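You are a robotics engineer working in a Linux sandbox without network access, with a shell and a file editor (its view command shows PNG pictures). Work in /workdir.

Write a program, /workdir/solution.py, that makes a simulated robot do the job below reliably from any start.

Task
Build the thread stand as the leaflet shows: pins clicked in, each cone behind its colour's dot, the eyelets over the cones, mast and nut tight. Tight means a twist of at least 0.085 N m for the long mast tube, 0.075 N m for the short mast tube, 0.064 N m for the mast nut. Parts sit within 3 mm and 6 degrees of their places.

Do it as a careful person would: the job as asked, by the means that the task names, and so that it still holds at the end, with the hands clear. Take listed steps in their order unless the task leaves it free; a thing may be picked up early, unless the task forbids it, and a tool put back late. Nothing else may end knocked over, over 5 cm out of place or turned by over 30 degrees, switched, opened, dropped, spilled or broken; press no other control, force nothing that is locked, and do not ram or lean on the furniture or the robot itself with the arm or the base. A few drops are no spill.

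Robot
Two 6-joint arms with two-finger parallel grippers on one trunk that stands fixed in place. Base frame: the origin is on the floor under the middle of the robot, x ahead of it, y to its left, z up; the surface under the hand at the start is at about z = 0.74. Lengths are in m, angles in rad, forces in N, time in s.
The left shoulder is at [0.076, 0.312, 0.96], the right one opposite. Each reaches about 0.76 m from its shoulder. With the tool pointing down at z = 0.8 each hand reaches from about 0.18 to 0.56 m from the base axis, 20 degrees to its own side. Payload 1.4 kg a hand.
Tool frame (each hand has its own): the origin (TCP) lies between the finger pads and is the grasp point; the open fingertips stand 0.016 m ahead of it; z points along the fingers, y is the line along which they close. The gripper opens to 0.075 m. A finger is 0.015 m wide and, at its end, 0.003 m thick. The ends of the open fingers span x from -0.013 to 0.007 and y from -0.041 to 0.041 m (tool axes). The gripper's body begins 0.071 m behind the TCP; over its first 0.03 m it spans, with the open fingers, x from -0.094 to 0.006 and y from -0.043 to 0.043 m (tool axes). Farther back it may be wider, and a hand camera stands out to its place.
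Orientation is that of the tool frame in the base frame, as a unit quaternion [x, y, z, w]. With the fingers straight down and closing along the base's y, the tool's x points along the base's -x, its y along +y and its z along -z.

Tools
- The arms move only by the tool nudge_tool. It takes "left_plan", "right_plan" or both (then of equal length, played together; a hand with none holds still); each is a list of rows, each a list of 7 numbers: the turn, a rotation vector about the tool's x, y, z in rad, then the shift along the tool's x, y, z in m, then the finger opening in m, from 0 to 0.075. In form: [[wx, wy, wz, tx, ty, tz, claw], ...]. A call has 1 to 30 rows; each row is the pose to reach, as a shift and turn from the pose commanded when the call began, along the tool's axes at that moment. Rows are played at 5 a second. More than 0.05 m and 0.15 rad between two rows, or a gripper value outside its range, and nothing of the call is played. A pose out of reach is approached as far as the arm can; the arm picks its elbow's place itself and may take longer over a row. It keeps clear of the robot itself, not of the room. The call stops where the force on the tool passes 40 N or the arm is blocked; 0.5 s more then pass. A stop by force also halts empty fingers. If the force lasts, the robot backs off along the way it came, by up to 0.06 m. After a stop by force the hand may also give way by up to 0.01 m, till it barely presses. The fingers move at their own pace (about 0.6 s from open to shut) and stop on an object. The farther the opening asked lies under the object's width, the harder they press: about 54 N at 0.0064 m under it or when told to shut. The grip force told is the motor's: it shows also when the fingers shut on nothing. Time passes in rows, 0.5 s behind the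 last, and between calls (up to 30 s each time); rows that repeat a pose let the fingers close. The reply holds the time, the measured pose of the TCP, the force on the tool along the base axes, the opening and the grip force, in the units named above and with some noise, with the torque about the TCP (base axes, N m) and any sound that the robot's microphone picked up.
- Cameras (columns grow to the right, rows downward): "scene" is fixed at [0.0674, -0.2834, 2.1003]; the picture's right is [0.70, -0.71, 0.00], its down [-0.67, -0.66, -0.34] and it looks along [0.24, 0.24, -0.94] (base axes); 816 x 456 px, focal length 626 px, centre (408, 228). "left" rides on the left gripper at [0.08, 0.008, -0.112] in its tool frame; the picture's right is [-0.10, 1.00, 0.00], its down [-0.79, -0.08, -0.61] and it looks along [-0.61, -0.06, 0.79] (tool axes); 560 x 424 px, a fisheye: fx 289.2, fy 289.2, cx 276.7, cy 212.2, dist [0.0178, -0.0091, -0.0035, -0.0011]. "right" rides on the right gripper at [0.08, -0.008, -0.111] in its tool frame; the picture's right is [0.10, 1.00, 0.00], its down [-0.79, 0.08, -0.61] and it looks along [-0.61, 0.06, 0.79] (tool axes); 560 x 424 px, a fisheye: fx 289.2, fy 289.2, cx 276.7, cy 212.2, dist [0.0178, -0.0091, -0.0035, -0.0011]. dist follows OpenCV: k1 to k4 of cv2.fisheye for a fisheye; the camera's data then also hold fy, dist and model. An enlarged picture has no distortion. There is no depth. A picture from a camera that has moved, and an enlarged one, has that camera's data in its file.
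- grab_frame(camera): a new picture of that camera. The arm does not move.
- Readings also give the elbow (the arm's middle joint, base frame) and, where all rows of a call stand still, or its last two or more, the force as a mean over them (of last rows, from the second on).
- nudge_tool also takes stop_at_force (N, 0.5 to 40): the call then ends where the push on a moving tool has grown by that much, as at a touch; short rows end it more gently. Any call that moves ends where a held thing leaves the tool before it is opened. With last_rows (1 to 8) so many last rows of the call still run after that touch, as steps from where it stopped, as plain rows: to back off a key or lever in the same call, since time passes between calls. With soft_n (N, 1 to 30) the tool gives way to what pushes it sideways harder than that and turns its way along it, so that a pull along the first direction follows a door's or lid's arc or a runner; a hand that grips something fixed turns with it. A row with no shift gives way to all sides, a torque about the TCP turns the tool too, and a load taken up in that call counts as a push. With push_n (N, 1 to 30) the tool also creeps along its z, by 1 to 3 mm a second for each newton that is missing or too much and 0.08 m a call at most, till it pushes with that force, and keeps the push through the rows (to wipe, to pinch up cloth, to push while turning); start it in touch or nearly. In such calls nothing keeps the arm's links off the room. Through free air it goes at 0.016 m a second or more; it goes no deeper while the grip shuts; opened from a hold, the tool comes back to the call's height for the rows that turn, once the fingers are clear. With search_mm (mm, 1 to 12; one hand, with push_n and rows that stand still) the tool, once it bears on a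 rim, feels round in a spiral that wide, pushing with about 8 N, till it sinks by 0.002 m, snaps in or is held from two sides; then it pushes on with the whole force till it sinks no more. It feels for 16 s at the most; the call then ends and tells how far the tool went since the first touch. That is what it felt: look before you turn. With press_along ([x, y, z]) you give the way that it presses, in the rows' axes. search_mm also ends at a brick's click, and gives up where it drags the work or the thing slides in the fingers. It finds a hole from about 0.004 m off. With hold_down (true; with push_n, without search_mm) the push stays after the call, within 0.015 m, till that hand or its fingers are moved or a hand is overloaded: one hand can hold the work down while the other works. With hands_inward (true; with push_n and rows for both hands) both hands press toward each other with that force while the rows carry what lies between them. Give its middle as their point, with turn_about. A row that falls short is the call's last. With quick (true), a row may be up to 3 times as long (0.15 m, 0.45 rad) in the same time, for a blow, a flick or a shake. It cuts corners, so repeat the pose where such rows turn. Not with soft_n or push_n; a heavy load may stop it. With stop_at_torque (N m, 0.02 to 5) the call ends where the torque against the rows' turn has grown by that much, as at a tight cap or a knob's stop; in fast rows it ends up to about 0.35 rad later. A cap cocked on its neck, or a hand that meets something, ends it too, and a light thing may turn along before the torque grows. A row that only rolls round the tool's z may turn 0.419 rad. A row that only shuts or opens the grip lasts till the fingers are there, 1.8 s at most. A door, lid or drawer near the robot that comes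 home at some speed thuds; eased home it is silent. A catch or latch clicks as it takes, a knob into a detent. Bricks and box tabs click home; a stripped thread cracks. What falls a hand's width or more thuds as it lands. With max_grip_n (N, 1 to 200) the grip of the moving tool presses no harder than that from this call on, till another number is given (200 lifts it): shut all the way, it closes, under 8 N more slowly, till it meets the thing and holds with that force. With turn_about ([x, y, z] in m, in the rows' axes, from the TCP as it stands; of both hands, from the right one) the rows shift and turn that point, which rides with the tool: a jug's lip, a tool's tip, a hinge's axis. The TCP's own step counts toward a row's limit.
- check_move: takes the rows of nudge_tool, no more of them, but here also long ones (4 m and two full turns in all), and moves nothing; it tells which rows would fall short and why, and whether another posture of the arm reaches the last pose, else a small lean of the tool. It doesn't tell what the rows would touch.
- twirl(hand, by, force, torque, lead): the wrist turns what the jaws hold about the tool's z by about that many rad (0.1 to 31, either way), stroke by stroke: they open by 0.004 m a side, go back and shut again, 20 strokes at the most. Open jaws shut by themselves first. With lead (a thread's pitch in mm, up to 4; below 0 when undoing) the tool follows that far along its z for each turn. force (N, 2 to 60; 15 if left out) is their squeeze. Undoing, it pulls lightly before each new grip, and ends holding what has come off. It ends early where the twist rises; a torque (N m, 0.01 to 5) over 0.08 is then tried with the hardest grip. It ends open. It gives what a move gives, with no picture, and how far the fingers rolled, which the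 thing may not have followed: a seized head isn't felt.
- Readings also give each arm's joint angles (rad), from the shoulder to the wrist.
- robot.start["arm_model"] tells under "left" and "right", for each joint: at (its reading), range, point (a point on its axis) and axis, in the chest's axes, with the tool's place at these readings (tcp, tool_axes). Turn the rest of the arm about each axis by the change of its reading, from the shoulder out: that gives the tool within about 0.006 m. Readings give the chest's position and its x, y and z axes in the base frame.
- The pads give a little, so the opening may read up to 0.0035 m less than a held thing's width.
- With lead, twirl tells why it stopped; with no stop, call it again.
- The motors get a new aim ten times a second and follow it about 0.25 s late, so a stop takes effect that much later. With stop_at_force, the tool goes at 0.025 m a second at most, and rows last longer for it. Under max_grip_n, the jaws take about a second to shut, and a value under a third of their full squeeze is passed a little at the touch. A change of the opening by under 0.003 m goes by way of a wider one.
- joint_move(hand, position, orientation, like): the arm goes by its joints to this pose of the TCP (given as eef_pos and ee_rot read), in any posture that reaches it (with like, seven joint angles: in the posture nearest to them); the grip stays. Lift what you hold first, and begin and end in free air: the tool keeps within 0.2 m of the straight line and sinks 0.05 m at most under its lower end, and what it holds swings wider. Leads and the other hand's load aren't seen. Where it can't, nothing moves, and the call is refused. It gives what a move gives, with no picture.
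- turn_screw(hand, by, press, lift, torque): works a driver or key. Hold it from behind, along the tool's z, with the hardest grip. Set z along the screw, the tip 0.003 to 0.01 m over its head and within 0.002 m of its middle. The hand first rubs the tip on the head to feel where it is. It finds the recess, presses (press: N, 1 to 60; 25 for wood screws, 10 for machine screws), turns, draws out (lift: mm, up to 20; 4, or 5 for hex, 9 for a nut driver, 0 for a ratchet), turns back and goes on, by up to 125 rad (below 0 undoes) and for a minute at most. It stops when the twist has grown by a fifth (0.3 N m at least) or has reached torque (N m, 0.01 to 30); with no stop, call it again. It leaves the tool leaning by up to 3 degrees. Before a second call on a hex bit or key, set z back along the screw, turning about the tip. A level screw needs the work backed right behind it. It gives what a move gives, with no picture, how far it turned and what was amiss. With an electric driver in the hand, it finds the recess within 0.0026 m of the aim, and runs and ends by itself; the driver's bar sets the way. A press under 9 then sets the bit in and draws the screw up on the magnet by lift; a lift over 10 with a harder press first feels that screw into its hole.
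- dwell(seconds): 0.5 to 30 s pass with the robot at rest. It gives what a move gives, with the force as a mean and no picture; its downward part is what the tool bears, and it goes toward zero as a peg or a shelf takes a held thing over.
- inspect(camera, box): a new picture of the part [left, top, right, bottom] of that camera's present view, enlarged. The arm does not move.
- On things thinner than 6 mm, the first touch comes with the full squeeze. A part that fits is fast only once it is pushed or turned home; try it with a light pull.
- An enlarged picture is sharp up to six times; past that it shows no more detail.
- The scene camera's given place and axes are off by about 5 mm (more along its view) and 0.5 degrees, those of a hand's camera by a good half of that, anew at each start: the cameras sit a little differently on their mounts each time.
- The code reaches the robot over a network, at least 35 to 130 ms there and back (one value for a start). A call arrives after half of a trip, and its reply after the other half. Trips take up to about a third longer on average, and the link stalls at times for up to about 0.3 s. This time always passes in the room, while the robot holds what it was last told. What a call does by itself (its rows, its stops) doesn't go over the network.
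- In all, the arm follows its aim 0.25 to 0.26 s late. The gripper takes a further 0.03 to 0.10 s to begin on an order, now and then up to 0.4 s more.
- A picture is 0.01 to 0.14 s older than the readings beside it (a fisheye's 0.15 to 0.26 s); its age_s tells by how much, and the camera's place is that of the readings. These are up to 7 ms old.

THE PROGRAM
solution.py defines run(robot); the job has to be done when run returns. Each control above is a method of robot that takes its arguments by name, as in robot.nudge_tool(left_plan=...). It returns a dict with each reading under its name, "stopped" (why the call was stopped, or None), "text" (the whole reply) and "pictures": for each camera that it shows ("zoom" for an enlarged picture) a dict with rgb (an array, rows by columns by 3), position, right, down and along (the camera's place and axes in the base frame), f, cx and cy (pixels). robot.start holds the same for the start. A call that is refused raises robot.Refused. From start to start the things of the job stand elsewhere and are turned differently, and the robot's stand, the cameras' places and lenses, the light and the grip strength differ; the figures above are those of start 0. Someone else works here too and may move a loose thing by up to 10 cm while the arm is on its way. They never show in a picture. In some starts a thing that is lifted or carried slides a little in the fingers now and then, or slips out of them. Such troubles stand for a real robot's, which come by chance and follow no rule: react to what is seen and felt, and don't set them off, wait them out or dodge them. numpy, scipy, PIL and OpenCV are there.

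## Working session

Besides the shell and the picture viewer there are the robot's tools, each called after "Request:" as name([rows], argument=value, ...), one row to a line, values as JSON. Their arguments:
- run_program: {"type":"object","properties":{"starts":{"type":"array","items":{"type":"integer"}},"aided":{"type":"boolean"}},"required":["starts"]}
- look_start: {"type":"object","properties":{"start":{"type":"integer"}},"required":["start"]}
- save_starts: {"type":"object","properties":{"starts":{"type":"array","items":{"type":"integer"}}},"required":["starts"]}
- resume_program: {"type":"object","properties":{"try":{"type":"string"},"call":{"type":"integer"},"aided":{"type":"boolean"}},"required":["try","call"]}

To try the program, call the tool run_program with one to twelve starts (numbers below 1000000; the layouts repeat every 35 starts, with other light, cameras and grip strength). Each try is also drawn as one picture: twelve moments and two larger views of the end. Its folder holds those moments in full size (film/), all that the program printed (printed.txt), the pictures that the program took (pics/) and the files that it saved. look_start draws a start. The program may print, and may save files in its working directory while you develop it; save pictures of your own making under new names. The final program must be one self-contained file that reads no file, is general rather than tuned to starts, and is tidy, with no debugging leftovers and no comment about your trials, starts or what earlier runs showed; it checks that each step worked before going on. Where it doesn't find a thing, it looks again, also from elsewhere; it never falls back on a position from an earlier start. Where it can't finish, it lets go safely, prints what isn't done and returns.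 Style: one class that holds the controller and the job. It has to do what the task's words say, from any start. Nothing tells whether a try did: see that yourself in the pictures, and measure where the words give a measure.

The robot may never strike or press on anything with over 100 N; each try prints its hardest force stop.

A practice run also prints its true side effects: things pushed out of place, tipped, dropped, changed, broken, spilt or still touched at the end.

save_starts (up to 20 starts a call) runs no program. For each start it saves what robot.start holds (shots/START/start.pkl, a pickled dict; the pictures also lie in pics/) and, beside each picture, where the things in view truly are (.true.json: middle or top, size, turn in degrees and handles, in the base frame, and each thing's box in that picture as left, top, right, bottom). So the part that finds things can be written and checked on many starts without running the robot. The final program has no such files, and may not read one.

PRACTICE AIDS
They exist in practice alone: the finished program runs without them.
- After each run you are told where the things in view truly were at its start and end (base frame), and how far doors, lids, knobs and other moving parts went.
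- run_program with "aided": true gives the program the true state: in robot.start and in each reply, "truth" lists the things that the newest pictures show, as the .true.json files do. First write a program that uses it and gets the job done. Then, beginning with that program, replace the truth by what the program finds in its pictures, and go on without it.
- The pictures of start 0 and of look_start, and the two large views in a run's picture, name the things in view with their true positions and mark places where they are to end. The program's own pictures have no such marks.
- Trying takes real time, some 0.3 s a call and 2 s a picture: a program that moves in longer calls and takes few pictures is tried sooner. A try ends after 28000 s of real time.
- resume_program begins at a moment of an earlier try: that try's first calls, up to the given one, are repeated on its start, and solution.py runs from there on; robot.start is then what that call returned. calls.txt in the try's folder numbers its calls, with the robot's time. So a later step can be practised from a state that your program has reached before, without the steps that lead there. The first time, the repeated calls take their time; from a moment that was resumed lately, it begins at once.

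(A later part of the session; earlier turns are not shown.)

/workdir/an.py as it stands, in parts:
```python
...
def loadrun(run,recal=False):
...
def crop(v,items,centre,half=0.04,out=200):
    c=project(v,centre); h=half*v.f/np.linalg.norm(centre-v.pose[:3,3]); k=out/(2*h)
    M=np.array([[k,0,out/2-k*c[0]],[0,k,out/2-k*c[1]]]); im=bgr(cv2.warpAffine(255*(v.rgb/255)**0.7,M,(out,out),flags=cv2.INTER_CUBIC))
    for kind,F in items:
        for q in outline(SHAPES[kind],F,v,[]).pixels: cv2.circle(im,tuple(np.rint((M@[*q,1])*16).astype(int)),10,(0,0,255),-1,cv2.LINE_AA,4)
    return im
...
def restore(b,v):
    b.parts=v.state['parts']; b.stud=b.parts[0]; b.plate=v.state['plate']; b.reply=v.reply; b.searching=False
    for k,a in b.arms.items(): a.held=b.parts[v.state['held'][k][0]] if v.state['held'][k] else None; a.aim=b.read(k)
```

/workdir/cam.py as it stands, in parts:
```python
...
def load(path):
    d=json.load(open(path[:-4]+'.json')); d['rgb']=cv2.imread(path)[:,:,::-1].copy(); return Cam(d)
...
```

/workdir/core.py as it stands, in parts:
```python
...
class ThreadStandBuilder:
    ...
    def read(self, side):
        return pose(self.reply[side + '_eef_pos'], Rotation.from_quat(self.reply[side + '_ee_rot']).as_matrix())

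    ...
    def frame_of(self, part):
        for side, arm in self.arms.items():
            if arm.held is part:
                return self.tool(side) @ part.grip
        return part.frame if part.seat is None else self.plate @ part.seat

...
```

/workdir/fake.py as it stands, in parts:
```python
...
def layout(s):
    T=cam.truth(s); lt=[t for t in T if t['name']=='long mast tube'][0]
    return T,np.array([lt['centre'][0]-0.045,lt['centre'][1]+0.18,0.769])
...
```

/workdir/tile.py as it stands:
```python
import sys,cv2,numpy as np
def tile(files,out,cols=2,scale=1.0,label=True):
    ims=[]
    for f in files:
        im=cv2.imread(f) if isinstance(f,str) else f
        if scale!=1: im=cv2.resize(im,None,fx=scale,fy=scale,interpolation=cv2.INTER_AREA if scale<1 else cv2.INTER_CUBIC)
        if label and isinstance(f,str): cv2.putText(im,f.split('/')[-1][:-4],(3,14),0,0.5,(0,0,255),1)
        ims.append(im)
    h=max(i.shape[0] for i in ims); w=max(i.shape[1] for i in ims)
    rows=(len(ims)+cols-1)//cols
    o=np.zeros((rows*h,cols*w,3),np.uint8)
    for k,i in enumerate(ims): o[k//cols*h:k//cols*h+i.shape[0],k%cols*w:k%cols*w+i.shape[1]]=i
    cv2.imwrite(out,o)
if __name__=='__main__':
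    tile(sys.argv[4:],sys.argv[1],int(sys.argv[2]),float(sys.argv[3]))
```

```bash
cd /workdir && for d in runs/025_*; do echo $d $(stat -c %y $d/e0.pkl | cut -c12-19) $(stat -c %y $d/log.pkl | cut -c12-19) $(grep CHECKPOINT $d/out.txt | tail -1) pics $(ls $d/pics/*.png | wc -l); done; grep CHECKPOINT runs/025_start210/out.txt | awk '{printf "%s c%s t%d cpu%s; ",$2,$4,$6,$8}'; echo; for k in $(seq 0 16); do stat -c %y runs/025_start210/e$k.pkl | cut -c15-19; done | tr '\n' ' '; echo; grep -v "feed\|stroke" runs/025_start219/out.txt | sed -n '/^blue cone/,$p' | cut -c1-200 | head -70
```

```text
runs/025_start210 01:06:09 01:39:36 CHECKPOINT e16 call 826 t 1541.5 cpu 146 pics 144
runs/025_start212 01:06:29 01:25:37 CHECKPOINT e5 call 392 t 804.9 cpu 110 pics 112
runs/025_start213 01:07:17 01:43:55 CHECKPOINT e16 call 875 t 1655.5 cpu 157 pics 167
runs/025_start215 01:07:58 01:40:50 CHECKPOINT e16 call 880 t 1593.2 cpu 167 pics 184
runs/025_start219 01:06:59 01:46:05 CHECKPOINT e16 call 1009 t 1786.3 cpu 174 pics 211
runs/025_start220 01:07:13 01:25:36 CHECKPOINT e9 call 562 t 1032.3 cpu 151 pics 143
e0 c125 t277 cpu86; e1 c196 t436 cpu90; e2 c268 t599 cpu93; e3 c300 t649 cpu97; e4 c327 t688 cpu101; e5 c357 t730 cpu104; e6 c387 t770 cpu108; e7 c424 t827 cpu116; e8 c461 t882 cpu121; e9 c497 t936 cpu126; e10 c533 t982 cpu129; e11 c571 t1035 cpu131; e12 c608 t1082 cpu133; e13 c643 t1128 cpu135; e14 c691 t1197 cpu140; e15 c719 t1235 cpu142; e16 c826 t1541 cpu146; 
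06:09 09:42 13:30 14:47 15:44 16:58 18:09 19:27 20:43 22:08 23:23 24:34 25:40 26:42 28:20 29:30 39:34 
blue cone t 1013.7 call 575 right lean 38 1.2 
  pick right at [ -53.6 -180.7  -18. ] axis [-0. -0.  1.] fit [-0.8  0.4  0.2] 0.68 61
  shut 57.7 0.0 [ 5.6 -6.6 -4.4] TRUE [-1.3 -0.1 -0.2] tilt 0 yaw -90
   cand cone blue [ -55. -181.   32.] 0 0.6 TRUE [-0.5 -0.7  0. ] tilt 0 yaw -85
blue cone t 1042.9 call 591 right lean 38 1.2 
  pick right at [ -54.5 -181.3  -18. ] axis [-0. -0.  1.] fit [-0.3  1.4  0.9] 0.68 60
  shut 57.6 0.0 [ 6.1 -4.8 -4.5] TRUE [-0.8 -1.6 -0.9] tilt 0 yaw -85
   cand cone blue [ -54. -185.   32.] 0 0.64 TRUE [-0.6 -0.5  0. ] tilt 0 yaw -77
blue cone t 1066.6 call 606 right lean 38 1.2 
  pick right at [ -54.4 -184.5  -18. ] axis [-0. -0.  1.] fit [-1.1  2.2  0.8] 0.66 60
  shut 57.6 0.0 [ 6.6 -4.7 -3.9] TRUE [-0.5 -1.8 -0.8] tilt 0 yaw -77
   cand cone blue [ -55. -188.   32.] 0 0.6 TRUE [-0.6 -1.4  0. ] tilt 0 yaw -68
blue cone t 1090.7 call 621 right lean 38 1.2 
  pick right at [ -55.4 -187.6  -18. ] axis [-0. -0.  1.] fit [-0.2  1.8  0.8] 0.67 55
  shut 57.4 0.0 [ 6.7 -5.8 -4.1] TRUE [-1.1 -2.5 -0.8] tilt 0 yaw -68
   cand cone blue [ -55. -192.   32.] 0 0.6 TRUE [-0.6 -0.4  0. ] tilt 0 yaw -59
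blue cone t 1114.5 call 636 right lean 38 1.2 
  pick right at [ -55.4 -191.6  -18. ] axis [-0. -0.  1.] fit [-0.3  2.8  0.8] 0.69 51
  shut 41.4 28.0 [ 2.2 -1.  -1. ] TRUE [ 0.8 -2.1  1.2] tilt 0 yaw -59
  hover 0.57 0.0 heading 74
   guide right holder [-0.3  2.9  0. ] 0.75 47
   guide left holder [0.6 2.3 0. ] 0.72 64
   held 2 ([-1.4, -0.2, 1.7], [0.9, 1.1], 0.64, 229) ([-1.4, -0.2, 1.7], [0.9, 1.1], 0.64, 229) TRUE [-2.  -1.9 -0.9] tilt 0 yaw -75
  seen right [1.  2.  2.2] [-0.5  0.8 -0. ] 0.64 124 TRUE [-0.1  1.6 -0. ] tilt 0 yaw -75
CHECKPOINT e11 call 673 t 1158.2 cpu 143
red cone t 1158.2 call 673 right lean 45 1.6 
  pick right at [-140.7 -266.   -15.9] axis [0.02 0.01 1.  ] fit [ 1.  -0.6  0.6] 0.68 138
  shut 58.5 0.0 [ 5.9 -5.1 -4.5] TRUE [-0.4  2.3 -2.7] tilt 0 yaw -90
   cand cone red [-140. -269.   32.] 0 0.57 TRUE [-0.9  0.1  0. ] tilt 0 yaw -79
    closer ['right'] 3 [-140.7 -268.2   35.7] 0 0.67 TRUE [-0.3 -0.8 -3.7] tilt 0 yaw -79
red cone t 1189.2 call 697 right lean 45 1.6 
  pick right at [-141.6 -267.9  -14.3] axis [ 0.02 -0.    1.  ] fit [ 1.6 -3.2 -0.1] 0.7 136
  shut 57.9 0.0 [ 6.2 -4.2 -3.7] TRUE [-1.   3.1 -3.6] tilt 0 yaw -79
   cand cone red [-142. -272.   32.] 0 0.55 TRUE [ 0.3 -1.2  0. ] tilt 0 yaw -68
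   !! call 720 right hand out of reach, approached as far as the arm can: row 12 (row 12: the arm would meet the robot's body; short by 0.006 m and 0.105 rad)
    closer ['right'] 3 [-142.1 -273.2   33.6] 0 0.66 TRUE [ 0.1  0.2 -1.6] tilt 0 yaw -68
red cone t 1228.5 call 723 right lean 45 1.6 
  pick right at [-142.8 -273.6  -16.4] axis [0.01 0.01 1.  ] fit [ 1.  -1.1  1.3] 0.67 137
  shut 40.2 26.4 [ 0.9 -0.5  0.1] TRUE [-0.2  2.4 -3. ] tilt 0 yaw -68
  hover 1.02 0.0 heading 60
   guide right holder [-0.1  3.4 -0.3] 0.74 21
   guide left holder [2.9 1.5 0. ] 0.71 57
   held 2 ([0.1, 2.8, -5.0], [0.1, -1.0], 0.65, 247) ([0.1, 2.8, -5.0], [0.1, -1.0], 0.66, 246) TRUE [-1.7 -1.9 -0. ] tilt 1 yaw -76
  seen right [-1.   0.3  1.7] [-0.5  1.1 -0. ] 0.59 96 TRUE [-1.1  1.6 -0. ] tilt 0 yaw -75
CHECKPOINT e12 call 759 t 1277.4 cpu 156
green cone t 1277.4 call 759 left lean 52 1.7 
  pick left at [-137.9 -182.   -18. ] axis [ 0. -0.  1.] fit [ 0.5 -0.1 -0.2] 0.74 144
  shut 39.5 27.5 [ 1.  -1.3  0.8] TRUE [-3.3  3.4  0.2] tilt 1 yaw -90
  hover 0.69 0.0 heading -69
   guide left holder [0. 0. 0.] 0.0 0
   held 1 ([-2.6, 3.3, 1.6], [1.5, 0.6], 0.61, 134) ([-2.6, 3.3, 1.6], [1.5, 0.6], 0.63, 134) TRUE [-2.8 -0.8  0.3] tilt 1 yaw -68
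  seen left [ 0.9 -0.3  0.3] [-1.6 -0.  -0. ] 0.68 117 TRUE [-2.1 -0.4 -0. ] tilt 0 yaw -67
CHECKPOINT e13 call 794 t 1320.3 cpu 158
yellow cone t 1320.3 call 794 left lean 45 1.7 
  pick left at [ -54.3 -265.1  -18. ] axis [-0.  0.  1.] fit [ 1.6 -0.8 -0.7] 0.68 138
  shut 57.7 0.1 [ 6.  -1.2  5.3] TRUE [-3.   0.5  0.7] tilt 0 yaw -90
   cand cone yellow [ -53. -265.   32.] 0 0.62 TRUE [-1.5  0.5  0. ] tilt 0 yaw -90
yellow cone t 1344.0 call 809 left lean 45 1.7 
  pick left at [ -53.5 -265.5  -18. ] axis [-0.  0.  1.] fit [ 0.2 -1.  -0.7] 0.68 139
  shut 57.6 0.1 [ 6.1 -1.9  6.4] TRUE [-2.7  1.5  0.8] tilt 0 yaw -90
   cand cone yellow [ -54. -266.   32.] 0 0.64 TRUE [-0.6  0.6  0. ] tilt 0 yaw -90
yellow cone t 1375.5 call 825 left lean 45 1.7 
  pick left at [ -54.4 -265.6  -18. ] axis [-0.  0.  1.] fit [ 0.8 -0.9 -0.7] 0.69 139
  shut 57.7 0.0 [ 6.2 -2.5  5.2] TRUE [-2.2  1.   0.7] tilt 0 yaw -90
   cand cone yellow [ -54. -266.   32.] 0 0.65 TRUE [-1.2  0.7  0. ] tilt 0 yaw -90
yellow cone t 1405.2 call 841 left lean 45 1.7 
  pick left at [ -53.8 -265.7  -18. ] axis [-0.  0.  1.] fit [-0.2 -0.6 -0.3] 0.68 138
  shut 40.0 27.3 [ 0.6 -0.9 -0.2] TRUE [-2.1  1.8  0.3] tilt 0 yaw -90
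  hover 0.59 0.0 heading -79
   guide left holder [ 0.2 -0.7 -0.1] 0.45 18
```

```bash
cd /workdir && for s in 210 212 213 215 219 220; do echo $s; grep -h "  shut" runs/025_start$s/out.txt | sed 's/TRUE.*//' | awk '{$1="";printf "%s;",$0}' | tr -s ' ' | cut -c1-900; echo; done; grep -A1 "^   held" runs/025_start219/out.txt | grep feed | cut -c1-90
```

```text
210
 15.6 54.1 [ 0.1 -1. -1.5]; 12.5 54.1 [-0.4 -0.1 -1.9]; 7.0 54.4 [-0.3 -0.5 0.2]; 6.7 54.1 [ 0.1 -0.3 1.2]; 6.9 54.3 [0.5 0.6 1.3]; 6.7 53.9 [1. 0.1 0.4]; 32.5 32.3 [1.1 0.4 0.2]; 33.2 26.2 [ 1. 0.4 -1.2]; 33.0 26.0 [ 0. 0.2 -0.7]; 33.2 26.5 [ 3.3 -1.1 4.1]; 40.9 26.1 [ 0.6 0.6 -0.6]; 40.3 26.0 [-0.3 -0.6 -1. ]; 39.8 26.1 [-0.1 -0.5 -0.7]; 41.1 26.7 [ 0.4 0.1 -1.3]; 19.1 36.1 [ 0.4 -0.1 -0.2]; 23.0 26.6 [-0.7 0. -0. ];

212
 15.6 57.9 [-0.7 -0.2 -1. ]; 13.0 57.5 [ 0.2 0. -1.2]; 6.4 58.0 [-0.1 -0.4 -1.2]; 6.4 58.1 [ 0.1 -0.9 -0. ]; 6.8 58.3 [-0. -0.9 0.1]; 7.0 57.5 [-0.1 -0.1 -1.4];

213
 15.7 57.0 [ 0.3 -1. -0.3]; 12.4 57.1 [ 0.4 -0.7 -0.2]; 6.7 56.9 [1.2 0.8 0. ]; 6.9 57.3 [ 0.3 -0.2 -0.6]; 6.6 57.6 [-0. -0.8 0.1]; 6.7 56.8 [-0. 0.2 -1.7]; 35.8 28.7 [0.5 0.8 0.5]; 33.0 27.1 [ 0.2 0.4 -1.3]; 33.0 27.2 [-0.2 0.6 -0.6]; 33.2 27.4 [ 1.1 -0.1 0.1]; 41.0 27.7 [ 1.3 -0.2 0.5]; 40.2 26.3 [ 0.1 -0.7 -0.5]; 39.8 27.1 [ 0.4 -0.8 0.6]; 41.0 26.7 [-0.2 -0. -0.6]; 40.7 26.3 [ 0.8 0.5 -0.3]; 18.7 33.4 [ 0.6 -0.3 -0.5]; 22.8 21.6 [ 0.8 0.1 -0.4];

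215
 15.7 53.4 [-0. -0.3 0.5]; 12.6 52.6 [-0.4 0.1 -1.4]; 6.3 53.1 [-0. 0.2 -0.6]; 6.8 52.8 [-0.2 -0.4 -1.1]; 6.8 52.4 [-0.4 -0.5 -1.4]; 6.7 52.5 [ 0.1 -0.3 0.2]; 32.5 31.3 [ 1.5 0.6 -0.1]; 32.8 30.9 [-0.2 0.2 -1.2]; 35.1 26.0 [ 0.3 -1.5 -0.6]; 35.1 31.0 [ 1.3 -0.9 -0.2]; 40.7 26.4 [ 0.9 -0.1 -0.2]; 39.8 31.1 [-0.7 -0.2 0.1]; 39.9 31.3 [ 0.4 0.3 -0.3]; 40.6 25.7 [ 0.5 -0.1 -0.3]; 19.1 37.2 [0.3 0.5 0.1]; 22.8 26.0 [ 1.5 -0.1 0.6];

219
 15.7 57.8 [ 0.4 0.4 -0.4]; 12.5 58.0 [-0.8 0.8 -2.5]; 6.4 58.1 [-0.5 -0.5 -1.3]; 7.0 58.3 [0.5 0.2 0.4]; 6.7 58.1 [-0.4 -0. -0.3]; 6.2 57.9 [ 0. -0.6 -0.3]; 32.3 27.9 [-3.2 -0.1 -1.2]; 31.9 27.7 [-1.6 0.9 -1.4]; 33.0 28.0 [-0. -0.2 -0.6]; 34.0 28.5 [-0.2 -1. -0.3]; 57.7 0.0 [ 5.6 -6.6 -4.4]; 57.6 0.0 [ 6.1 -4.8 -4.5]; 57.6 0.0 [ 6.6 -4.7 -3.9]; 57.4 0.0 [ 6.7 -5.8 -4.1]; 41.4 28.0 [ 2.2 -1. -1. ]; 58.5 0.0 [ 5.9 -5.1 -4.5]; 57.9 0.0 [ 6.2 -4.2 -3.7]; 40.2 26.4 [ 0.9 -0.5 0.1]; 39.5 27.5 [ 1. -1.3 0.8]; 57.7 0.1 [ 6. -1.2 5.3]; 57.6 0.1 [ 6.1 -1.9 6.4]; 57.7 0.0 [ 6.2 -2.5 5.2]; 40.0 27.3 [ 0.6 -0.9 -0.2]; 18.7 38.8 [-0.1 0.4 -0.7]; 23.1 21.9 [-0.8 -1.3 -0.9];

220
 16.0 55.2 [-0.1 -0.6 -0.8]; 12.5 55.0 [ 0.5 -0.7 -0.4]; 6.6 54.7 [-0.9 -0.2 -1.3]; 6.8 55.7 [-0.3 -0.7 -2.1]; 6.6 55.4 [-0.8 -0. -0.4]; 6.5 55.3 [ 1.3 1.1 -0.3]; 33.4 26.6 [-0. 0.2 0. ]; 33.1 26.9 [-0.7 0.5 -0.2]; 0.0 41.6 [-1. 0. -1.]; 32.2 26.9 [-1. -0.2 -1.7];

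   feed 28.0  [-2.5 -4.5 24.1] [0.7 0.6] [1.7, 0.8, -0.5]
   feed 26.0  [ 2.8 -7.1 24.6] [-0.   0.7] [1.2, 0.1, 1.3]
   feed 25.0  [ 1.2  0.1 27. ] [-0.3  0.1] [0.4, -0.9, 0.7]
   feed 25.0  [-0.6 -0.9 25.5] [0.5 0.3] [-0.7, 1.3, 0.1]
   feed 25.0  [-1.5  0.  26.6] [-0.   0.3] [-0.4, 0.1, 0.9]
   feed 25.0  [-2.4  0.1 26.2] [0.6 0.1] [-0.3, 0.0, -0.5]
   feed 25.0  [-4.1  0.2 26.2] [-0.3  0.1] [0.4, -0.8, 0.8]
   feed 97.0  [ 2.6  0.1 99.8] [-0.2  0. ] [0.6, -0.7, 0.9]
   feed 97.0  [ 0.3  0.5 99.2] [0.2 0.4] [0.1, -0.7, 0.4]
   feed 97.0  [-1.  -0.2 96.8] [0.2 0.7] [-0.8, 0.7, -0.4]
   feed 97.0  [-0.3  0.3 99.3] [-0.1 -0. ] [-3.3, -0.7, 0.1]
   feed 100.0  [ 4.5 -5.9 89.7] [0.3 0.9] [2.4, 0.5, 0.0]
   feed 100.0  [ -2.6   0.6 102. ] [0.1 0.1] [-2.5, -1.8, -2.1]
   feed 100.0  [ -3.3  -0.4 100.8] [0.4 0.3] [-0.4, -0.4, 0.4]
   feed 100.0  [-4.7  0.8 98. ] [0.4 0.1] [2.4, 0.3, -0.6]
   feed 38.0  [-1.4  4.1 36. ] [ 0.4 -0.3] [4.9, -1.2, 1.6]
   feed 24.0  [-0.7  2.8 23.9] [0.2 0.2] [3.9, -1.3, 1.0]
```

```bash
cd /workdir && awk '/^pin/{n++} n>=3' runs/025_start212/out.txt | cut -c1-190 | head -96
```

```text
pin t 720.4 call 340 left lean 52 1.4 
  pick left at [ 54.8 254.3 -16.3] axis [ 0.01 -0.    1.  ] fit [-1.2 -0.9 -1.1] 0.63 107
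  shut 6.8 58.3 [-0.  -0.9  0.1] TRUE [ 1.1 -1.8  2. ] tilt 0 yaw -90
  hover 0.68 0.0 heading -70
   marks left [5, 1] [[-1.2, -0.9, 0.0], [-1.0, -1.0, 0.0]]
   marks right [5, 1, 4] [[-0.7, -3.2, 0.0], [-0.1, -2.6, -0.0], [-0.4, -3.4, 0.0]]
   held 2 ([0.8, -0.4, 1.0], [0.3, -0.6], 0.78, 148) ([0.8, -0.4, 1.0], [0.3, -0.6], 0.78, 148) TRUE [-1.4 -0.6  0.4] tilt 1 yaw -109
   feed 25.0  [ 5.7 -0.9 28.7] [-0.1 -0.6] [1.0, -0.8, 0.2]
   feed 21.0  [ 1.6  1.2 19.4] [ 0.  -0.6] [2.4, -1.3, -0.2]
   feed 18.0  [ 0.4  0.5 17.6] [ 0.  -0.6] [1.0, -0.4, 0.2]
   feed 16.0  [-0.1  0.5 16.5] [ 0.  -0.6] [0.8, -1.1, 0.5]
   feed 14.0  [ 0.3 -0.  15.3] [-0.1 -0.5] [-0.5, -0.5, 0.8]
   feed 12.0  [ 0.3 -0.3 12.6] [-0.1 -0.5] [0.1, 0.4, 1.5]
   feed 10.0  [ 0.1 -0.4 10.6] [-0.2 -0.4] [0.2, 0.9, 3.3]
   feed 8.0  [ 0.9 -0.7 10.2] [-0.3 -0.2] [0.5, 0.5, 3.7]
   feed 6.0  [ 0.9 -1.5  9.9] [-0.4  0.2] [0.4, 1.9, 5.2]
   feed 6.0  [ 3.6 -5.  10.4] [-0.7  0.8] [0.5, -0.1, 4.8]
   feed 6.0  [ 3.6 -5.3 10.2] [-0.6  0.9] [-2.3, 2.0, 3.0]
   feed 6.0  [ 3.3 -5.7 10.4] [-0.8  1. ] [-2.5, 1.5, 4.2]
  hover 0.7 0.0 heading -75
   marks left [5, 1] [[-0.4, -0.1, 0.0], [-0.4, -0.3, -0.0]]
   marks right [5, 1, 4] [[0.4, -1.7, 0.0], [0.8, -1.2, -0.0], [0.9, -1.7, 0.0]]
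   held 2 ([-0.2, 0.8, 0.1], [-0.3, -0.3], 0.78, 150) ([-0.2, 0.8, 0.1], [-0.3, -0.3], 0.78, 150) TRUE [-2.2 -1.4 -0.3] tilt 1 yaw -113
   feed 25.0  [ 5.6  1.1 26.9] [ 0.  -0.4] [0.1, -0.2, 0.9]
   feed 21.0  [ 2.9  0.6 22.1] [-0.  -0.4] [0.4, -1.1, 1.6]
   feed 18.0  [ 0.6  0.3 17.6] [ 0.  -0.4] [1.1, -0.9, 1.0]
   feed 16.0  [ 1.1  0.2 17.1] [-0.1 -0.5] [-0.5, 0.3, 1.8]
   feed 14.0  [-0.2 -0.8 14.4] [-0.1 -0.3] [0.3, 0.6, 0.9]
   feed 12.0  [-0.8 -0.1 11.7] [ 0.  -0.4] [-0.1, 1.3, -0.2]
   feed 10.0  [-0.7  0.1 10.5] [-0.  -0.4] [-0.4, 0.0, 1.0]
   feed 8.0  [-0.8 -0.2 10. ] [ 0.1 -0.2] [-1.1, 1.7, 2.5]
   feed 6.0  [-0.8  0.1  7.3] [ 0.3 -0.1] [-3.8, 3.2, 3.5]
   feed 6.0 2 [-1.3  0.4  4.3] [ 0.4 -0.2] [-0.1, 0.2, 5.1]
   feed 3.3 3 [-1.9  0.1  2.9] [ 0.7 -0.2] [-4.2, 2.6, 8.5]
   feed 1.9 4 [-2.1  0.   1. ] [ 1.  -0.2] [-4.5, 3.6, 10.1]
   heard snap call 389
   feed -0.0 5 [-2.6 -0.2 -2.7] [ 1.3 -0.1] [-3.9, 4.2, 9.5]
   feed -3.7  [-1.9 -2.1 -0.9] [1.7 0.4] [-0.7, 3.1, 8.2]
CHECKPOINT e5 call 392 t 804.9 cpu 110
pin t 804.9 call 392 left lean 45 1.1 
  pick left at [ 55.1 205.  -16.2] axis [ 0.02 -0.    1.  ] fit [-0.3  0.2  0.9] 0.53 103
  shut 7.0 57.5 [-0.1 -0.1 -1.4] TRUE [ 1.2 -1.  -0.2] tilt 1 yaw -90
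  hover 0.54 0.0 heading -90
   marks left [4, 0, 1] [[-0.6, -0.7, 0.0], [-0.6, -0.8, -0.0], [-0.6, -1.0, -0.0]]
   marks right [4, 0, 1] [[-1.0, -0.7, 0.0], [-0.4, -0.2, -0.0], [-1.2, -0.1, -0.0]]
   held 2 ([0.3, -1.3, 0.0], [-0.3, -0.4], 0.74, 143) ([0.3, -1.3, 0.1], [-0.3, -0.5], 0.74, 143) TRUE [-1.7 -0.5  0.4] tilt 1 yaw -119
   feed 25.0  [ 3.8  1.7 25.4] [-0.  -0.4] [-0.2, -1.0, 0.9]
   feed 21.0  [ 2.4  1.2 21.1] [-0.1 -0.5] [1.0, -0.1, 1.3]
   feed 18.0  [ 0.8  0.8 18. ] [-0.1 -0.4] [1.8, -0.1, 0.3]
   feed 16.0  [ 1.1 -0.3 16.5] [-0.2 -0.4] [1.0, 0.4, 0.5]
   feed 14.0  [ 0.2 -0.1 14.2] [-0.2 -0.4] [0.1, -1.0, 1.0]
   feed 12.0  [-0.5  0.  11.9] [-0.2 -0.3] [0.6, -0.1, 0.8]
   feed 10.0  [ 0.  -0.6 11.1] [-0.2 -0.3] [-3.2, 2.4, 1.0]
   feed 8.0  [ 0.4  0.  10.7] [-0.2 -0.4] [-0.6, 0.5, 2.8]
   feed 6.0  [ 0.1 -0.9 10.5] [-0.2  0.1] [0.6, 0.8, 5.4]
   feed 6.0  [ 1.2 -4.9 11. ] [-0.3  0.7] [-1.7, 2.1, 2.4]
   feed 6.0  [ 1.9 -5.9 10.8] [-0.5  1.1] [-4.0, 1.2, 2.7]
   feed 6.0  [ 1.6 -5.7 11. ] [-0.5  0.8] [-1.9, 1.4, 0.8]
  hover 0.54 0.0 heading -90
   marks left [4, 0, 1] [[0.0, -1.5, 0.0], [-0.2, -1.5, -0.0], [-0.1, -2.3, -0.0]]
   marks right [4, 0, 1] [[-1.6, 0.3, 0.0], [-1.1, 0.7, -0.0], [-1.8, 0.8, -0.0]]
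   held 2 ([0.1, -0.6, -1.0], [-0.2, 0.1], 0.76, 143) ([0.1, -0.6, -1.0], [-0.2, 0.1], 0.77, 143) TRUE [-2.3 -0.7 -0.1] tilt 1 yaw -120
   feed 25.0  [ 4.1 -0.6 27.4] [-0.1  0. ] [-2.1, 0.7, -0.1]
   feed 21.0  [ 0.8 -0.6 19.7] [-0.  0.] [2.4, -1.4, -0.3]
   feed 18.0  [ 0.   0.3 17.6] [ 0.1 -0.1] [2.1, -1.0, 0.4]
   feed 16.0  [ 0.6  0.2 17.4] [0. 0.] [1.5, -0.4, 0.0]
   feed 14.0  [ 0.5  0.2 14.3] [-0.2  0. ] [-2.2, 0.7, 0.3]
   feed 12.0  [ 0.4 -0.3 13.1] [-0.2  0. ] [0.6, -0.4, 0.2]
   feed 10.0  [ 0.7 -0.2 11.3] [-0.2  0. ] [-2.6, 0.0, -0.6]
   feed 8.0  [ 0.6 -0.3 10.3] [-0.3  0.1] [2.4, 0.1, 4.0]
   feed 6.0  [ 0.2 -1.3  9.8] [-0.2  0.6] [2.5, 0.5, 6.3]
   feed 6.0  [ 1.4 -3.5 10.3] [-0.   0.9] [3.6, -0.4, 3.9]
   feed 6.0  [ 1.7 -3.7 10.1] [-0.1  0.7] [1.8, 0.0, 5.1]
   feed 6.0  [ 1.9 -3.8 10.1] [-0.2  0.7] [-2.1, 1.0, 3.0]
  hover 0.54 0.0 heading -90
   marks left [4, 0, 1] [[-0.0, -1.5, 0.0], [-0.2, -1.5, -0.0], [-0.2, -2.1, -0.0]]
   marks right [4, 0, 1] [[-0.9, 0.4, 0.0], [-0.4, 0.8, -0.0], [-1.0, 0.7, -0.0]]
   held 2 ([-0.2, 0.5, -0.1], [0.2, 0.1], 0.76, 143) ([-0.2, 0.5, -0.1], [0.2, 0.1], 0.76, 143) TRUE [-2.1 -0.4 -0.2] tilt 1 yaw -120
   feed 25.0  [ 3.1 -1.2 28.5] [0.2 0. ] [1.6, 0.7, 0.1]
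   feed 21.0  [ 1.2 -0.3 21.1] [ 0.4 -0.1] [-2.8, 1.7, -0.2]
   feed 18.0  [ 1.6  0.1 18.4] [0.2 0.1] [2.4, -0.4, 0.4]
   feed 16.0  [ 0.7 -0.7 16.4] [0.1 0. ] [0.7, -0.6, 0.6]
   feed 14.0  [-0.4 -0.  13.9] [0.2 0.1] [1.0, -0.8, 0.5]
   feed 12.0  [ 0.2  0.  12.9] [0.1 0. ] [0.5, 0.8, 0.2]
   feed 10.0  [ 0.3 -0.5 11.1] [0.1 0. ] [-0.2, 0.8, 0.9]
   feed 8.0  [ 0.1 -0.3 10.2] [0.1 0.2] [1.9, -0.6, 4.6]
   feed 6.0  [-0.1 -1.1  9.7] [0.3 0.6] [1.9, 0.8, 7.4]
   feed 6.0  [ 1.9 -3.1  9.7] [-0.2  1.1] [-0.2, -0.5, 5.0]
   feed 6.0  [ 2.4 -4.2  9.9] [-0.3  1.2] [-2.7, 2.0, 1.7]
   feed 6.0  [ 2.8 -4.8 10.1] [-0.5  1.1] [-2.9, 1.7, 2.7]
  hover 0.54 0.0 heading -90
   marks left [4, 0, 1] [[0.2, -0.9, 0.0], [0.1, -1.0, -0.0], [0.2, -1.4, -0.0]]
   marks right [4, 0, 1] [[-2.8, 0.1, 0.0], [-2.2, 0.5, -0.0], [-2.4, 0.9, -0.0]]
   held 2 ([0.4, 1.1, -0.1], [0.1, 0.2], 0.77, 148) ([0.4, 1.1, -0.1], [0.1, 0.2], 0.77, 148) TRUE [-2.5 -0.8 -0.1] tilt 1 yaw -121
   feed 25.0  [ 4.1 -0.4 27.6] [-0.   0.1] [-0.6, 0.2, -0.1]
   feed 21.0  [ 1.5 -0.  19.9] [0.2 0. ] [3.0, -0.2, -0.2]
```

```bash
cd /workdir && grep -H "  plate" runs/025_*/out.txt | cut -c10-; cat > /tmp/a.py <<'E'
import sys; sys.path.insert(0,'/workdir')
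from an import *
b,V,L=loadrun('025_start212'); ims=[]
for v in V:
    if v.n>395 and not v.whole and v.state['held']['left']:
        restore(b,v); p=b.arms['left'].held; F=b.frame_of(p)
        im=crop(v,[('pin',F)],F[:3,3]*[1,1,0.5],0.028,330); cv2.putText(im,'%d %s'%(v.n,v.side),(3,14),0,0.5,(255,0,255),1); ims.append(im)
cv2.imwrite('/tmp/a.png',np.vstack([np.hstack((ims[k:k+4]+[0*ims[0]]*4)[:4]) for k in range(0,len(ims),4)]))
E
python /tmp/a.py
```

```text
start210/out.txt:  plate right 7 [-0.8  0.5 -0. ] 0.01
start210/out.txt:  plate right 7 [-0.1  0.2 -0. ] 0.02
start210/out.txt:  plate right 4 [ 0.4 -1.1 -0.3] -0.4
start212/out.txt:  plate right 7 [-0.8  0.3 -0. ] -0.1
start212/out.txt:  plate right 6 [ 0.6  1.3 -0. ] -0.06
start213/out.txt:  plate right 8 [-2.   2.2 -0. ] 0.24
start213/out.txt:  plate right 8 [-0.4  0.4  0. ] -0.05
start213/out.txt:  plate right 4 [ 0.5 -2.  -0.3] -0.19
start215/out.txt:  plate right 7 [-1.4  1.1 -0. ] 0.19
start215/out.txt:  plate right 7 [ 0.8 -0.7 -0. ] -0.07
start215/out.txt:  plate left 4 [-2.3 -1.2 -0.3] -0.26
start219/out.txt:  plate left 8 [ 0.1 -0.2 -0. ] 0.01
start219/out.txt:  plate left 8 [ 0.1 -0.1 -0. ] -0.03
start219/out.txt:  plate left 3 [ 1.4  2.3 -0.3] 0.32
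start220/out.txt:  plate left 8 [-1.  -1.5 -0. ] -0.18
start220/out.txt:  plate left 8 [-1.7 -2.   0. ] -0.27
```

View /tmp/a.png

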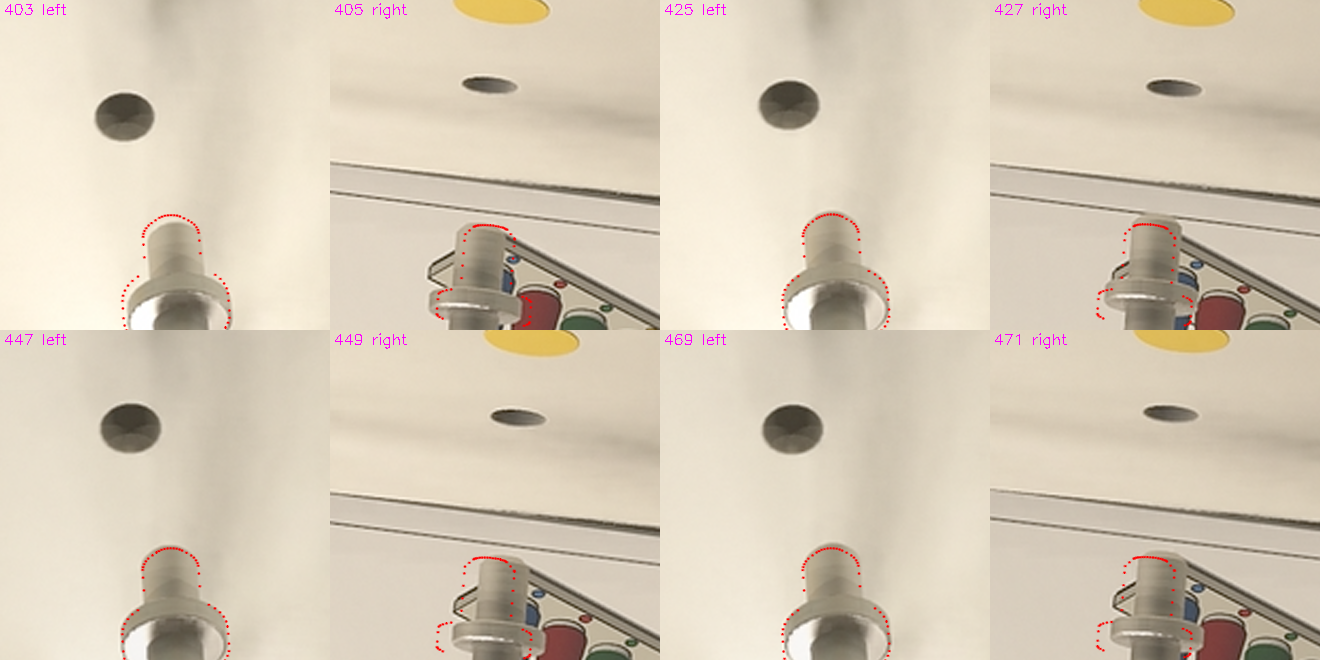

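```bash
cd /workdir && python - <<'E'
import re,glob
for f in sorted(glob.glob('runs/025_*/out.txt')):
    L=open(f).read().split('\n'); cur=''
    for i,l in enumerate(L):
        if re.match(r'^[a-z].* t \d',l): cur=l.split(' t ')[0]
        if l.startswith('   feed') and L[i-1].startswith('   feed') and l.split()[1]==L[i-1].split()[1] and l.split()[2][0]=='[' and L[i-2].split()[1]!=l.split()[1] and cur!='pin':
            print(f[14:17],cur,' | '.join(re.sub(r'\s+',' ',re.match(r'   feed (.*?\])',x).group(1)) for x in L[i-5:i+2] if x.startswith('   feed')))
E
grep -v "feed\|stroke" runs/025_start220/out.txt | awk '/^holder/{n++} n>=3' | cut -c1-180 | head -48
```

```text
210 short tube 15.0 [-1.2 0.2 12.4] | 13.0 [-1. -0.3 12.2] | 11.0 [ 1.1 0.1 11.4] | 9.0 [ 0.8 0.6 10.9] | 7.0 [ 0.3 1.2 10.4] | 7.0 [ 0.2 -1.3 5. ] | 2.0 [-0.3 0.2 4.1]
210 nut 13.0 [ 0.4 -0. 13.1] | 11.0 [ 0.4 -0. 11.8] | 9.0 [0. 0.4 9.9] | 7.0 [-0.6 -0.5 9.9] | 5.0 [ 0.3 -0.8 8.5] | 5.0 [-0.2 -2.2 6.8] | 4.0 [ 0.3 -1.2 6.7]
213 holder 78.0 [ 0.3 -0.1 78.5] | 71.0 [ 0.2 0.3 72.6] | 63.0 [-0. -0. 64.1] | 55.0 [ 0.5 -0.2 56. ] | 47.0 [ 0.8 -0.3 50.4] | 47.0 [-1.6 -1. 43.2] | 39.0 [-0.6 -1.2 41.2]
213 nut 13.0 [ 0.1 -0.1 13.1] | 11.0 [ 0.1 -0.6 11. ] | 9.0 [0.3 0.1 8.8] | 7.0 [ 0.9 -0.3 8.4] | 5.0 [ 0.8 -0.5 8.1] | 5.0 [-0.2 -0.5 6. ] | 4.0 [-0. -0.5 5.9]
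215 long tube 17.0 [-0.1 -0. 16.9] | 15.0 [ 0.7 1. 14.6] | 13.0 [ 0.7 1. 13.1] | 11.0 [ 0.1 0.7 12.5] | 9.0 [-0. 0.4 12.3] | 9.0 [ 0.3 -2.9 6.1] | 2.0 [-0.4 -2.5 3.9]
219 holder 82.0 [-0.3 -0.5 82.4] | 80.0 [ 0.1 -0.2 81.2] | 78.0 [ 1.1 -0.3 80.1] | 71.0 [-0.7 -0.2 70.8] | 63.0 [ 0. 0.1 66.6] | 63.0 [ 0.2 -0. 63. ] | 55.0 [-0.1 -0.5 56.7]
holder t 912.5 call 488 left lean 45 2.8 
  pick left at [122.1 340.5 -29. ] axis [ 0. -0.  1.] fit [ 2.  -2.9  0.4] 0.12 68
   cand holder None [119. 336.  -7.] 17 0.65 TRUE [0.7 1.8 0.3] tilt 18 yaw 124
    closer ['left'] 3 [121.1 338.1  -9.9] 18 0.37 TRUE [-1.1 -0.1  2.9] tilt 18 yaw 124
holder t 946.2 call 508 left lean 52 2.5 
  pick left at [118.6 333.3 -25.9] axis [0.15 0.29 0.95] fit [-2.1  1.9 -0.1] 0.11 53
  shut 0.0 41.6 [-1.  0. -1.] TRUE [12.9 52.9 -2.1] tilt 0 yaw 119
   cand holder None [133. 388. -12.] 0 0.73 TRUE [0.8 2.5 0.2] tilt 0 yaw 119
holder t 982.0 call 526 left lean 52 2.5 
  pick left at [133.2 388.5 -29. ] axis [0. 0. 1.] fit [ 2.6 -0.1 -0.4] 0.4 68
  shut 32.2 26.9 [-1.  -0.2 -1.7] TRUE [-1.2  3.2  0.6] tilt 0 yaw 119
  hover 1.25 0.0 heading 0
   guide left pin [0.4 0.9 0.1] 0.69 52
   guide right pin [ 3.1 -2.9 -0.8] 0.51 29
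   held 2 ([-2.6, -0.2, -1.2], [0.6, 0.6], 0.58, 85) ([-2.6, -0.2, -1.2], [0.6, 0.6], 0.59, 86) TRUE [-1.   0.7 -2.4] tilt 0 yaw 169
  seen left [0.1 0.9 0.5] [0.8 2.8 0. ] 0.75 58 TRUE [2.5 1.5 0.2] tilt 2 yaw 170
CHECKPOINT e9 call 562 t 1032.3 cpu 151
holder t 1032.3 call 562 left lean 0 3.6 
   !! call 563 left hand out of reach, approached as far as the arm can: row 13 (row 13: the arm would meet the robot's body; short by 0.015 m and 0.052 rad)
holder t 1037.5 call 563 left lean 0 3.6 
   !! call 564 left hand out of reach, approached as far as the arm can: row 1 (row 1: the arm would meet the robot's body; short by 0.028 m and 0.105 rad)
holder t 1039.7 call 564 left lean 0 3.6 
   !! call 565 left hand out of reach, approached as far as the arm can: row 1 (row 1: the arm would meet the robot's body; short by 0.027 m and 0.105 rad)
holder t 1042.0 call 565 left lean 0 3.6 
   !! call 566 left hand out of reach, approached as far as the arm can: row 1 (row 1: the arm would meet the robot's body; short by 0.027 m and 0.105 rad)
holder t 1044.2 call 566 left lean 0 3.6 
   !! call 567 left hand out of reach, approached as far as the arm can: row 1 (row 1: the arm would meet the robot's body; short by 0.025 m and 0.105 rad)
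holder t 1046.6 call 567 left lean 0 3.6 
   !! call 568 left hand out of reach, approached as far as the arm can: row 1 (row 1: the arm would meet the robot's body; short by 0.026 m and 0.105 rad)
holder t 1049.1 call 568 left lean 0 3.6 
   !! call 569 left hand out of reach, approached as far as the arm can: row 1 (row 1: the arm would meet the robot's body; short by 0.026 m and 0.105 rad)
holder t 1051.7 call 569 left lean 0 3.6 
   !! call 570 left hand out of reach, approached as far as the arm can: row 1 (row 1: the arm would meet the robot's body; short by 0.026 m and 0.105 rad)
holder t 1054.3 call 570 left lean 0 3.6 
   !! call 571 left hand out of reach, approached as far as the arm can: row 1 (row 1: the arm would meet the robot's body; short by 0.026 m and 0.105 rad)
holder t 1056.8 call 571 left lean 0 3.6 
   !! call 572 left hand out of reach, approached as far as the arm can: row 1 (row 1: the arm would meet the robot's body; short by 0.026 m and 0.105 rad)
Stopped: the holder does not go to its seat. Not done: holder, blue cone, red cone, green cone, yellow cone, arm, nut.
```

```bash
cd /workdir && for s in 210 213 215 219; do echo == $s; grep -v "feed\|stroke" runs/025_start$s/out.txt | sed -n '/^arm/,$p' | grep "held\|seen\|guide\|tighten" | cut -c1-170 | sed 's/(\[.*) (/(/'; done; grep -v "stroke\|feed" runs/025_start213/out.txt | grep -A14 -m1 "^yellow" | cut -c1-170;  grep -v "stroke\|feed" runs/025_start210/out.txt | grep -A8 -m1 "^yellow" | cut -c1-170
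```

```text
== 210
   guide right short tube [ 0.8 -1.7 -0.3] 0.67 116
   guide left short tube [ 0.9 -2.   0.8] 0.64 82
   held 2 ([0.8, -0.9, 0.0], [0.0, 0.8], 0.55, 257) TRUE [-2.7  1.2  0.8] tilt 1 yaw -90
  seen right [ 0.6  0.9 -0.3] [0.6 0.1 0.9] 0.63 156 TRUE [-1.9 -0.2  0. ] tilt 0 yaw -89
   guide left short tube [ 0.8  0.2 -0.2] 0.74 31
   guide right short tube [ 0.4 -0.8 -0.1] 0.58 43
   held 2 ([-1.1, 1.9, 0.9], [-0.2, -0.7], 0.66, 45) TRUE [-4.9 -0.1  0.6] tilt 1 yaw -150
  seen left [ 0.  -0.4  1.2] [-0.7 -0.1 -0. ] 0.65 38 TRUE [-2.9 -0.2  0. ] tilt 0 yaw 166
  tighten right 16 [-0.3 -1.6  1.2] 0.5 TRUE [-2.9 -0.2  6. ] tilt 0 yaw 166
  seen right [ 0.1 -0.6 -0.1] [-0.7  0.5  0. ] 0.77 39 TRUE [-2.9 -1.2  0. ] tilt 0 yaw 89
== 213
   guide right short tube [ 3.5 -0.9 -1. ] 0.67 102
   guide left short tube [ 3.3  2.  -0.3] 0.61 86
   held 2 ([-0.2, -0.4, 0.2], [0.7, 0.4], 0.46, 252) TRUE [-4.9 -1.1  0.8] tilt 1 yaw -91
  seen right [ 3.4  1.8 -0.2] [ 0.5  0.7 -0.6] 0.65 138 TRUE [-0.6 -1.4 -0. ] tilt 0 yaw -91
   guide left short tube [1.  1.8 0.4] 0.71 30
   guide right short tube [-0.4 -0.4 -0.1] 0.61 44
   held 2 ([-3.5, 2.7, 0.4], [-0.9, -1.8], 0.69, 49) TRUE [-3.  -3.8  0.1] tilt 2 yaw -145
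  seen left [3.4 0.9 1.4] [ 1.4 -0.   0. ] 0.17 38 TRUE [-1.6 -1.4 -0. ] tilt 0 yaw 172
  seen right [ 2.3 -1.1 -1.1] [-0.2  2.2 -0. ] 0.45 79 TRUE [-1.6 -1.4 -0. ] tilt 0 yaw 172
  tighten right 16 [ 2.4 -0.3 -0.3] 0.59 TRUE [-1.6 -1.4  6. ] tilt 0 yaw 172
  seen right [ 3.1 -0.2 -0.7] [0.7 0.4 0. ] 0.72 38 TRUE [-1.6 -1.4 -0. ] tilt 0 yaw 96
== 215
   guide right short tube [ 2.3  0.2 -0.3] 0.64 61
   guide left short tube [ 1.6 -1.1 -0.4] 0.74 98
   held 2 ([-0.0, -1.0, -0.1], [0.1, 0.4], 0.56, 296) TRUE [-3.7 -1.   0.3] tilt 1 yaw -90
  seen right [3.5 1.  0.1] [0.8 0.9 1. ] 0.55 169 TRUE [-0.8 -0.2  0. ] tilt 0 yaw -89
   guide left short tube [-0.2  2.3 -0.2] 0.76 27
   guide right short tube [ 1.4 -0.2 -0.1] 0.57 34
   held 2 ([-3.1, 4.2, 2.2], [0.6, -1.9], 0.56, 53) TRUE [-5.5  2.6  3.1] tilt 3 yaw -159
  seen left [ 1.3 -0.9 -0.4] [ 1.9  0.2 -0. ] 0.59 40 TRUE [-1.8  0.8  0. ] tilt 0 yaw 157
  tighten right 18 [2.9 2.  0.2] 0.36 TRUE [-1.8  0.8  6. ] tilt 0 yaw 157
  seen right [1.7 1.9 6.1] [-0.5  1.  -0. ] 0.64 39 TRUE [-3.8 -0.2  0. ] tilt 0 yaw 87
  seen left [-0.4  0.9  2.9] [-1.3  0.5  0. ] 0.66 83 TRUE [-3.8 -0.2  0. ] tilt 0 yaw 87
== 219
   guide left short tube [ 2.2  2.2 -0.9] 0.67 115
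   guide right short tube [-0.2  0.9  0.7] 0.52 88
   held 2 ([0.8, -0.4, -0.9], [0.3, -0.2], 0.55, 253) TRUE [-3.6 -1.4  1.2] tilt 1 yaw -89
  seen left [ 2.5 -0.8  1.2] [-0.5 -0.2  1.5] 0.63 146 TRUE [-0.1  0.1 -0. ] tilt 0 yaw -88
   guide left short tube [ 0.8  1.8 -0.9] 0.57 25
   held 1 ([5.3, -4.3, -0.2], [0.3, 1.6], 0.78, 21) TRUE [-3.5  0.8  0.5] tilt 1 yaw -162
  seen left [ 1.7 -0.  -0.2] [-0.5  1.  -0. ] 0.39 37 TRUE [-2.1  1.1 -0. ] tilt 0 yaw 155
  tighten left 16 [ 1.8  0.8 -0.5] 0.56 TRUE [-2.1  1.1  6. ] tilt 0 yaw 155
  seen left [-1.2  1.6 -0.2] [-0.1  0.9  0. ] 0.67 37 TRUE [-2.1  1.1 -0. ] tilt 0 yaw 88
yellow cone t 1218.9 call 681 right lean 38 1.7 
  pick right at [ -53.9 -264.9  -16.6] axis [0.02 0.   1.  ] fit [ 0.1 -0.2 -0.7] 0.67 123
  shut 41.0 26.7 [-0.2 -0.  -0.6] TRUE [-0.6  1.2 -0.7] tilt 0 yaw -90
  hover 1.04 0.0 heading 56
   !! call 691 t 1234.9 stopped in row 2 (right hand): the held thing left the tool; the commanded pose is now the measured one
   cand cone yellow [ -48. -261.   32.] 0 0.62 TRUE [-2.9 -1.1  0. ] tilt 0 yaw -89
yellow cone t 1246.8 call 700 right lean 38 1.7 
  pick right at [ -48.1 -260.9  -18. ] axis [ 0. -0.  1.] fit [-0.6  1.   1.2] 0.69 129
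  shut 40.7 26.3 [ 0.8  0.5 -0.3] TRUE [-1.8 -1.6 -1.2] tilt 0 yaw -89
  hover 1.02 0.0 heading 55
   guide right holder [0.  0.9 0.3] 0.78 39
   guide left holder [1.6 0.4 0.3] 0.72 66
   held 2 ([-1.2, 0.5, 0.0], [1.9, 0.3], 0.72, 232) ([-1.2, 0.5, 0.0], [1.9, 0.3], 0.72, 232) TRUE [-2.3 -1.1  0.9] tilt 1 yaw -94
  seen right [-0.  -1.4 -0.1] [-0.   1.1 -0. ] 0.59 92 TRUE [ 0.3  0.1 -0. ] tilt 0 yaw -94
CHECKPOINT e14 call 737 t 1296.7 cpu 150
yellow cone t 1128.3 call 643 right lean 38 1.7 
  pick right at [ -38.8 -257.6  -18. ] axis [ 0. -0.  1.] fit [-0.9  1.   0.4] 0.07 121
   cand cone yellow [  17. -220.   32.] 0 0.72 TRUE [-2.3  2.1  0. ] tilt 0 yaw -66
yellow cone t 1148.9 call 655 right lean 38 1.7 
  pick right at [  17.3 -220.1  -18. ] axis [-0. -0.  1.] fit [-0.4  0.1  0.4] 0.65 125
  shut 41.1 26.7 [ 0.4  0.1 -1.3] TRUE [-0.1  2.2  0.6] tilt 0 yaw -66
  hover 1.04 0.0 heading 60
   guide right holder [0.3 1.8 0.4] 0.75 39
   guide left holder [-1.3 -1.3 -0.4] 0.77 65
```

```bash
cd /workdir && cat > /tmp/b.py <<'E'
import sys; sys.path.insert(0,'/workdir')
from an import *
import glob,fake
for s in range(35):
    T,O=fake.layout(s)
    h=[(t['centre'],t['tilt'],t['yaw']) for t in T if t['name']=='cone holder' and (t['centre'][0]<0.215 or t['tilt']>60)]
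    if h: print(s,O[:2],h)
# tube yaw before/after nut
for s in (210,213,215,219):
    D=pickle.load(open(f'runs/025_start{s}/log.pkl','rb')); out=[]
    for v in D['views'][-12:]:
        y={t['name']:t['yaw'] for t in v['truth']}; r=(y.get('long mast tube'),y.get('short mast tube'),y.get('thread guide arm'),y.get('thread stand base'))
        if not out or out[-1][1]!=r: out.append((v['n'],r))
    print(s,out)
E
python /tmp/b.py; grep -h stroke runs/025_start215/out.txt | awk '{printf "%s/%s/%s/%s ",$2,$3,$4,$6}'; grep -l "check_move" *.py | head
```

```text
4 [ 0.405 -0.03 ] [([0.204, 0.017, 0.764], 31, 175.0)]
5 [0.405 0.02 ] [([0.197, 0.064, 0.762], 20, -141.0)]
6 [0.455 0.02 ] [([0.229, 0.09, 0.757], 97, -65.0)]
7 [0.405 0.02 ] [([0.176, 0.321, 0.757], 97, -105.0)]
8 [ 0.405 -0.03 ] [([0.21, 0.292, 0.764], 33, -119.0)]
10 [0.405 0.07 ] [([0.196, 0.288, 0.757], 0, -167.0)]
11 [ 0.405 -0.03 ] [([0.196, 0.285, 0.762], 19, 123.0)]
13 [0.405 0.02 ] [([0.196, 0.111, 0.762], 19, -64.0)]
16 [0.405 0.02 ] [([0.194, 0.047, 0.762], 18, -53.0), ([0.196, 0.116, 0.762], 19, -85.0)]
17 [0.455 0.02 ] [([0.371, 0.368, 0.757], 97, 0.0)]
21 [0.405 0.02 ] [([0.203, 0.002, 0.764], 28, -12.0)]
22 [ 0.355 -0.03 ] [([0.184, 0.301, 0.764], 30, -23.0)]
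31 [0.405 0.07 ] [([0.195, 0.205, 0.762], 19, 112.0)]
210 [(693, (-75.0, -53.0, -90.0, None)), (719, (-75.0, -53.0, -89.0, None)), (750, (-75.0, -46.0, -82.0, None)), (824, (-75.0, -56.0, -92.0, None))]
213 [(748, (-75.0, -61.0, -91.0, None)), (797, (-75.0, -54.0, -84.0, None)), (873, (-75.0, -61.0, -92.0, None))]
215 [(760, (-108.0, -79.0, -90.0, None)), (778, (-108.0, -79.0, -89.0, None)), (875, (-108.0, -83.0, -93.0, None))]
219 [(879, (-115.0, -114.0, -90.0, None)), (890, (-115.0, -114.0, -88.0, None)), (1007, (-115.0, -113.0, -87.0, None))]
17/0.35/0/0.01 17/0.71/0/0.06 17/1.06/0/0.06 17/1.42/0/0.03 17/1.77/0/0.04 17/2.12/0/0.05 17/2.48/0/0.05 17/2.83/0/0.04 4/2.92/1/-0.11 1/2.94/2/-0.11 17/0.35/0/0.06 17/0.71/0/0.01 17/1.06/0/0.06 17/1.42/0/0.08 17/1.77/0/0.04 17/2.12/0/0.08 17/2.48/0/0.03 17/2.83/0/0.06 2/2.87/1/-0.12 1/2.9/2/-0.11 17/0.35/0/0.06 17/0.71/0/0.01 17/1.06/0/0.04 17/1.42/0/0.04 17/1.77/0/0.01 17/2.12/0/0.03 17/2.48/0/0.02 17/2.83/0/0.03 17/3.19/0/0.06 17/3.54/0/0.04 17/3.9/0/0.07 17/4.25/0/0.06 17/4.6/0/0.04 17/4.96/0/0.09 17/5.31/0/0.04 17/5.67/0/0.09 17/6.02/0/0.06 6/6.15/1/-0.08 2/6.19/2/-0.08 
```

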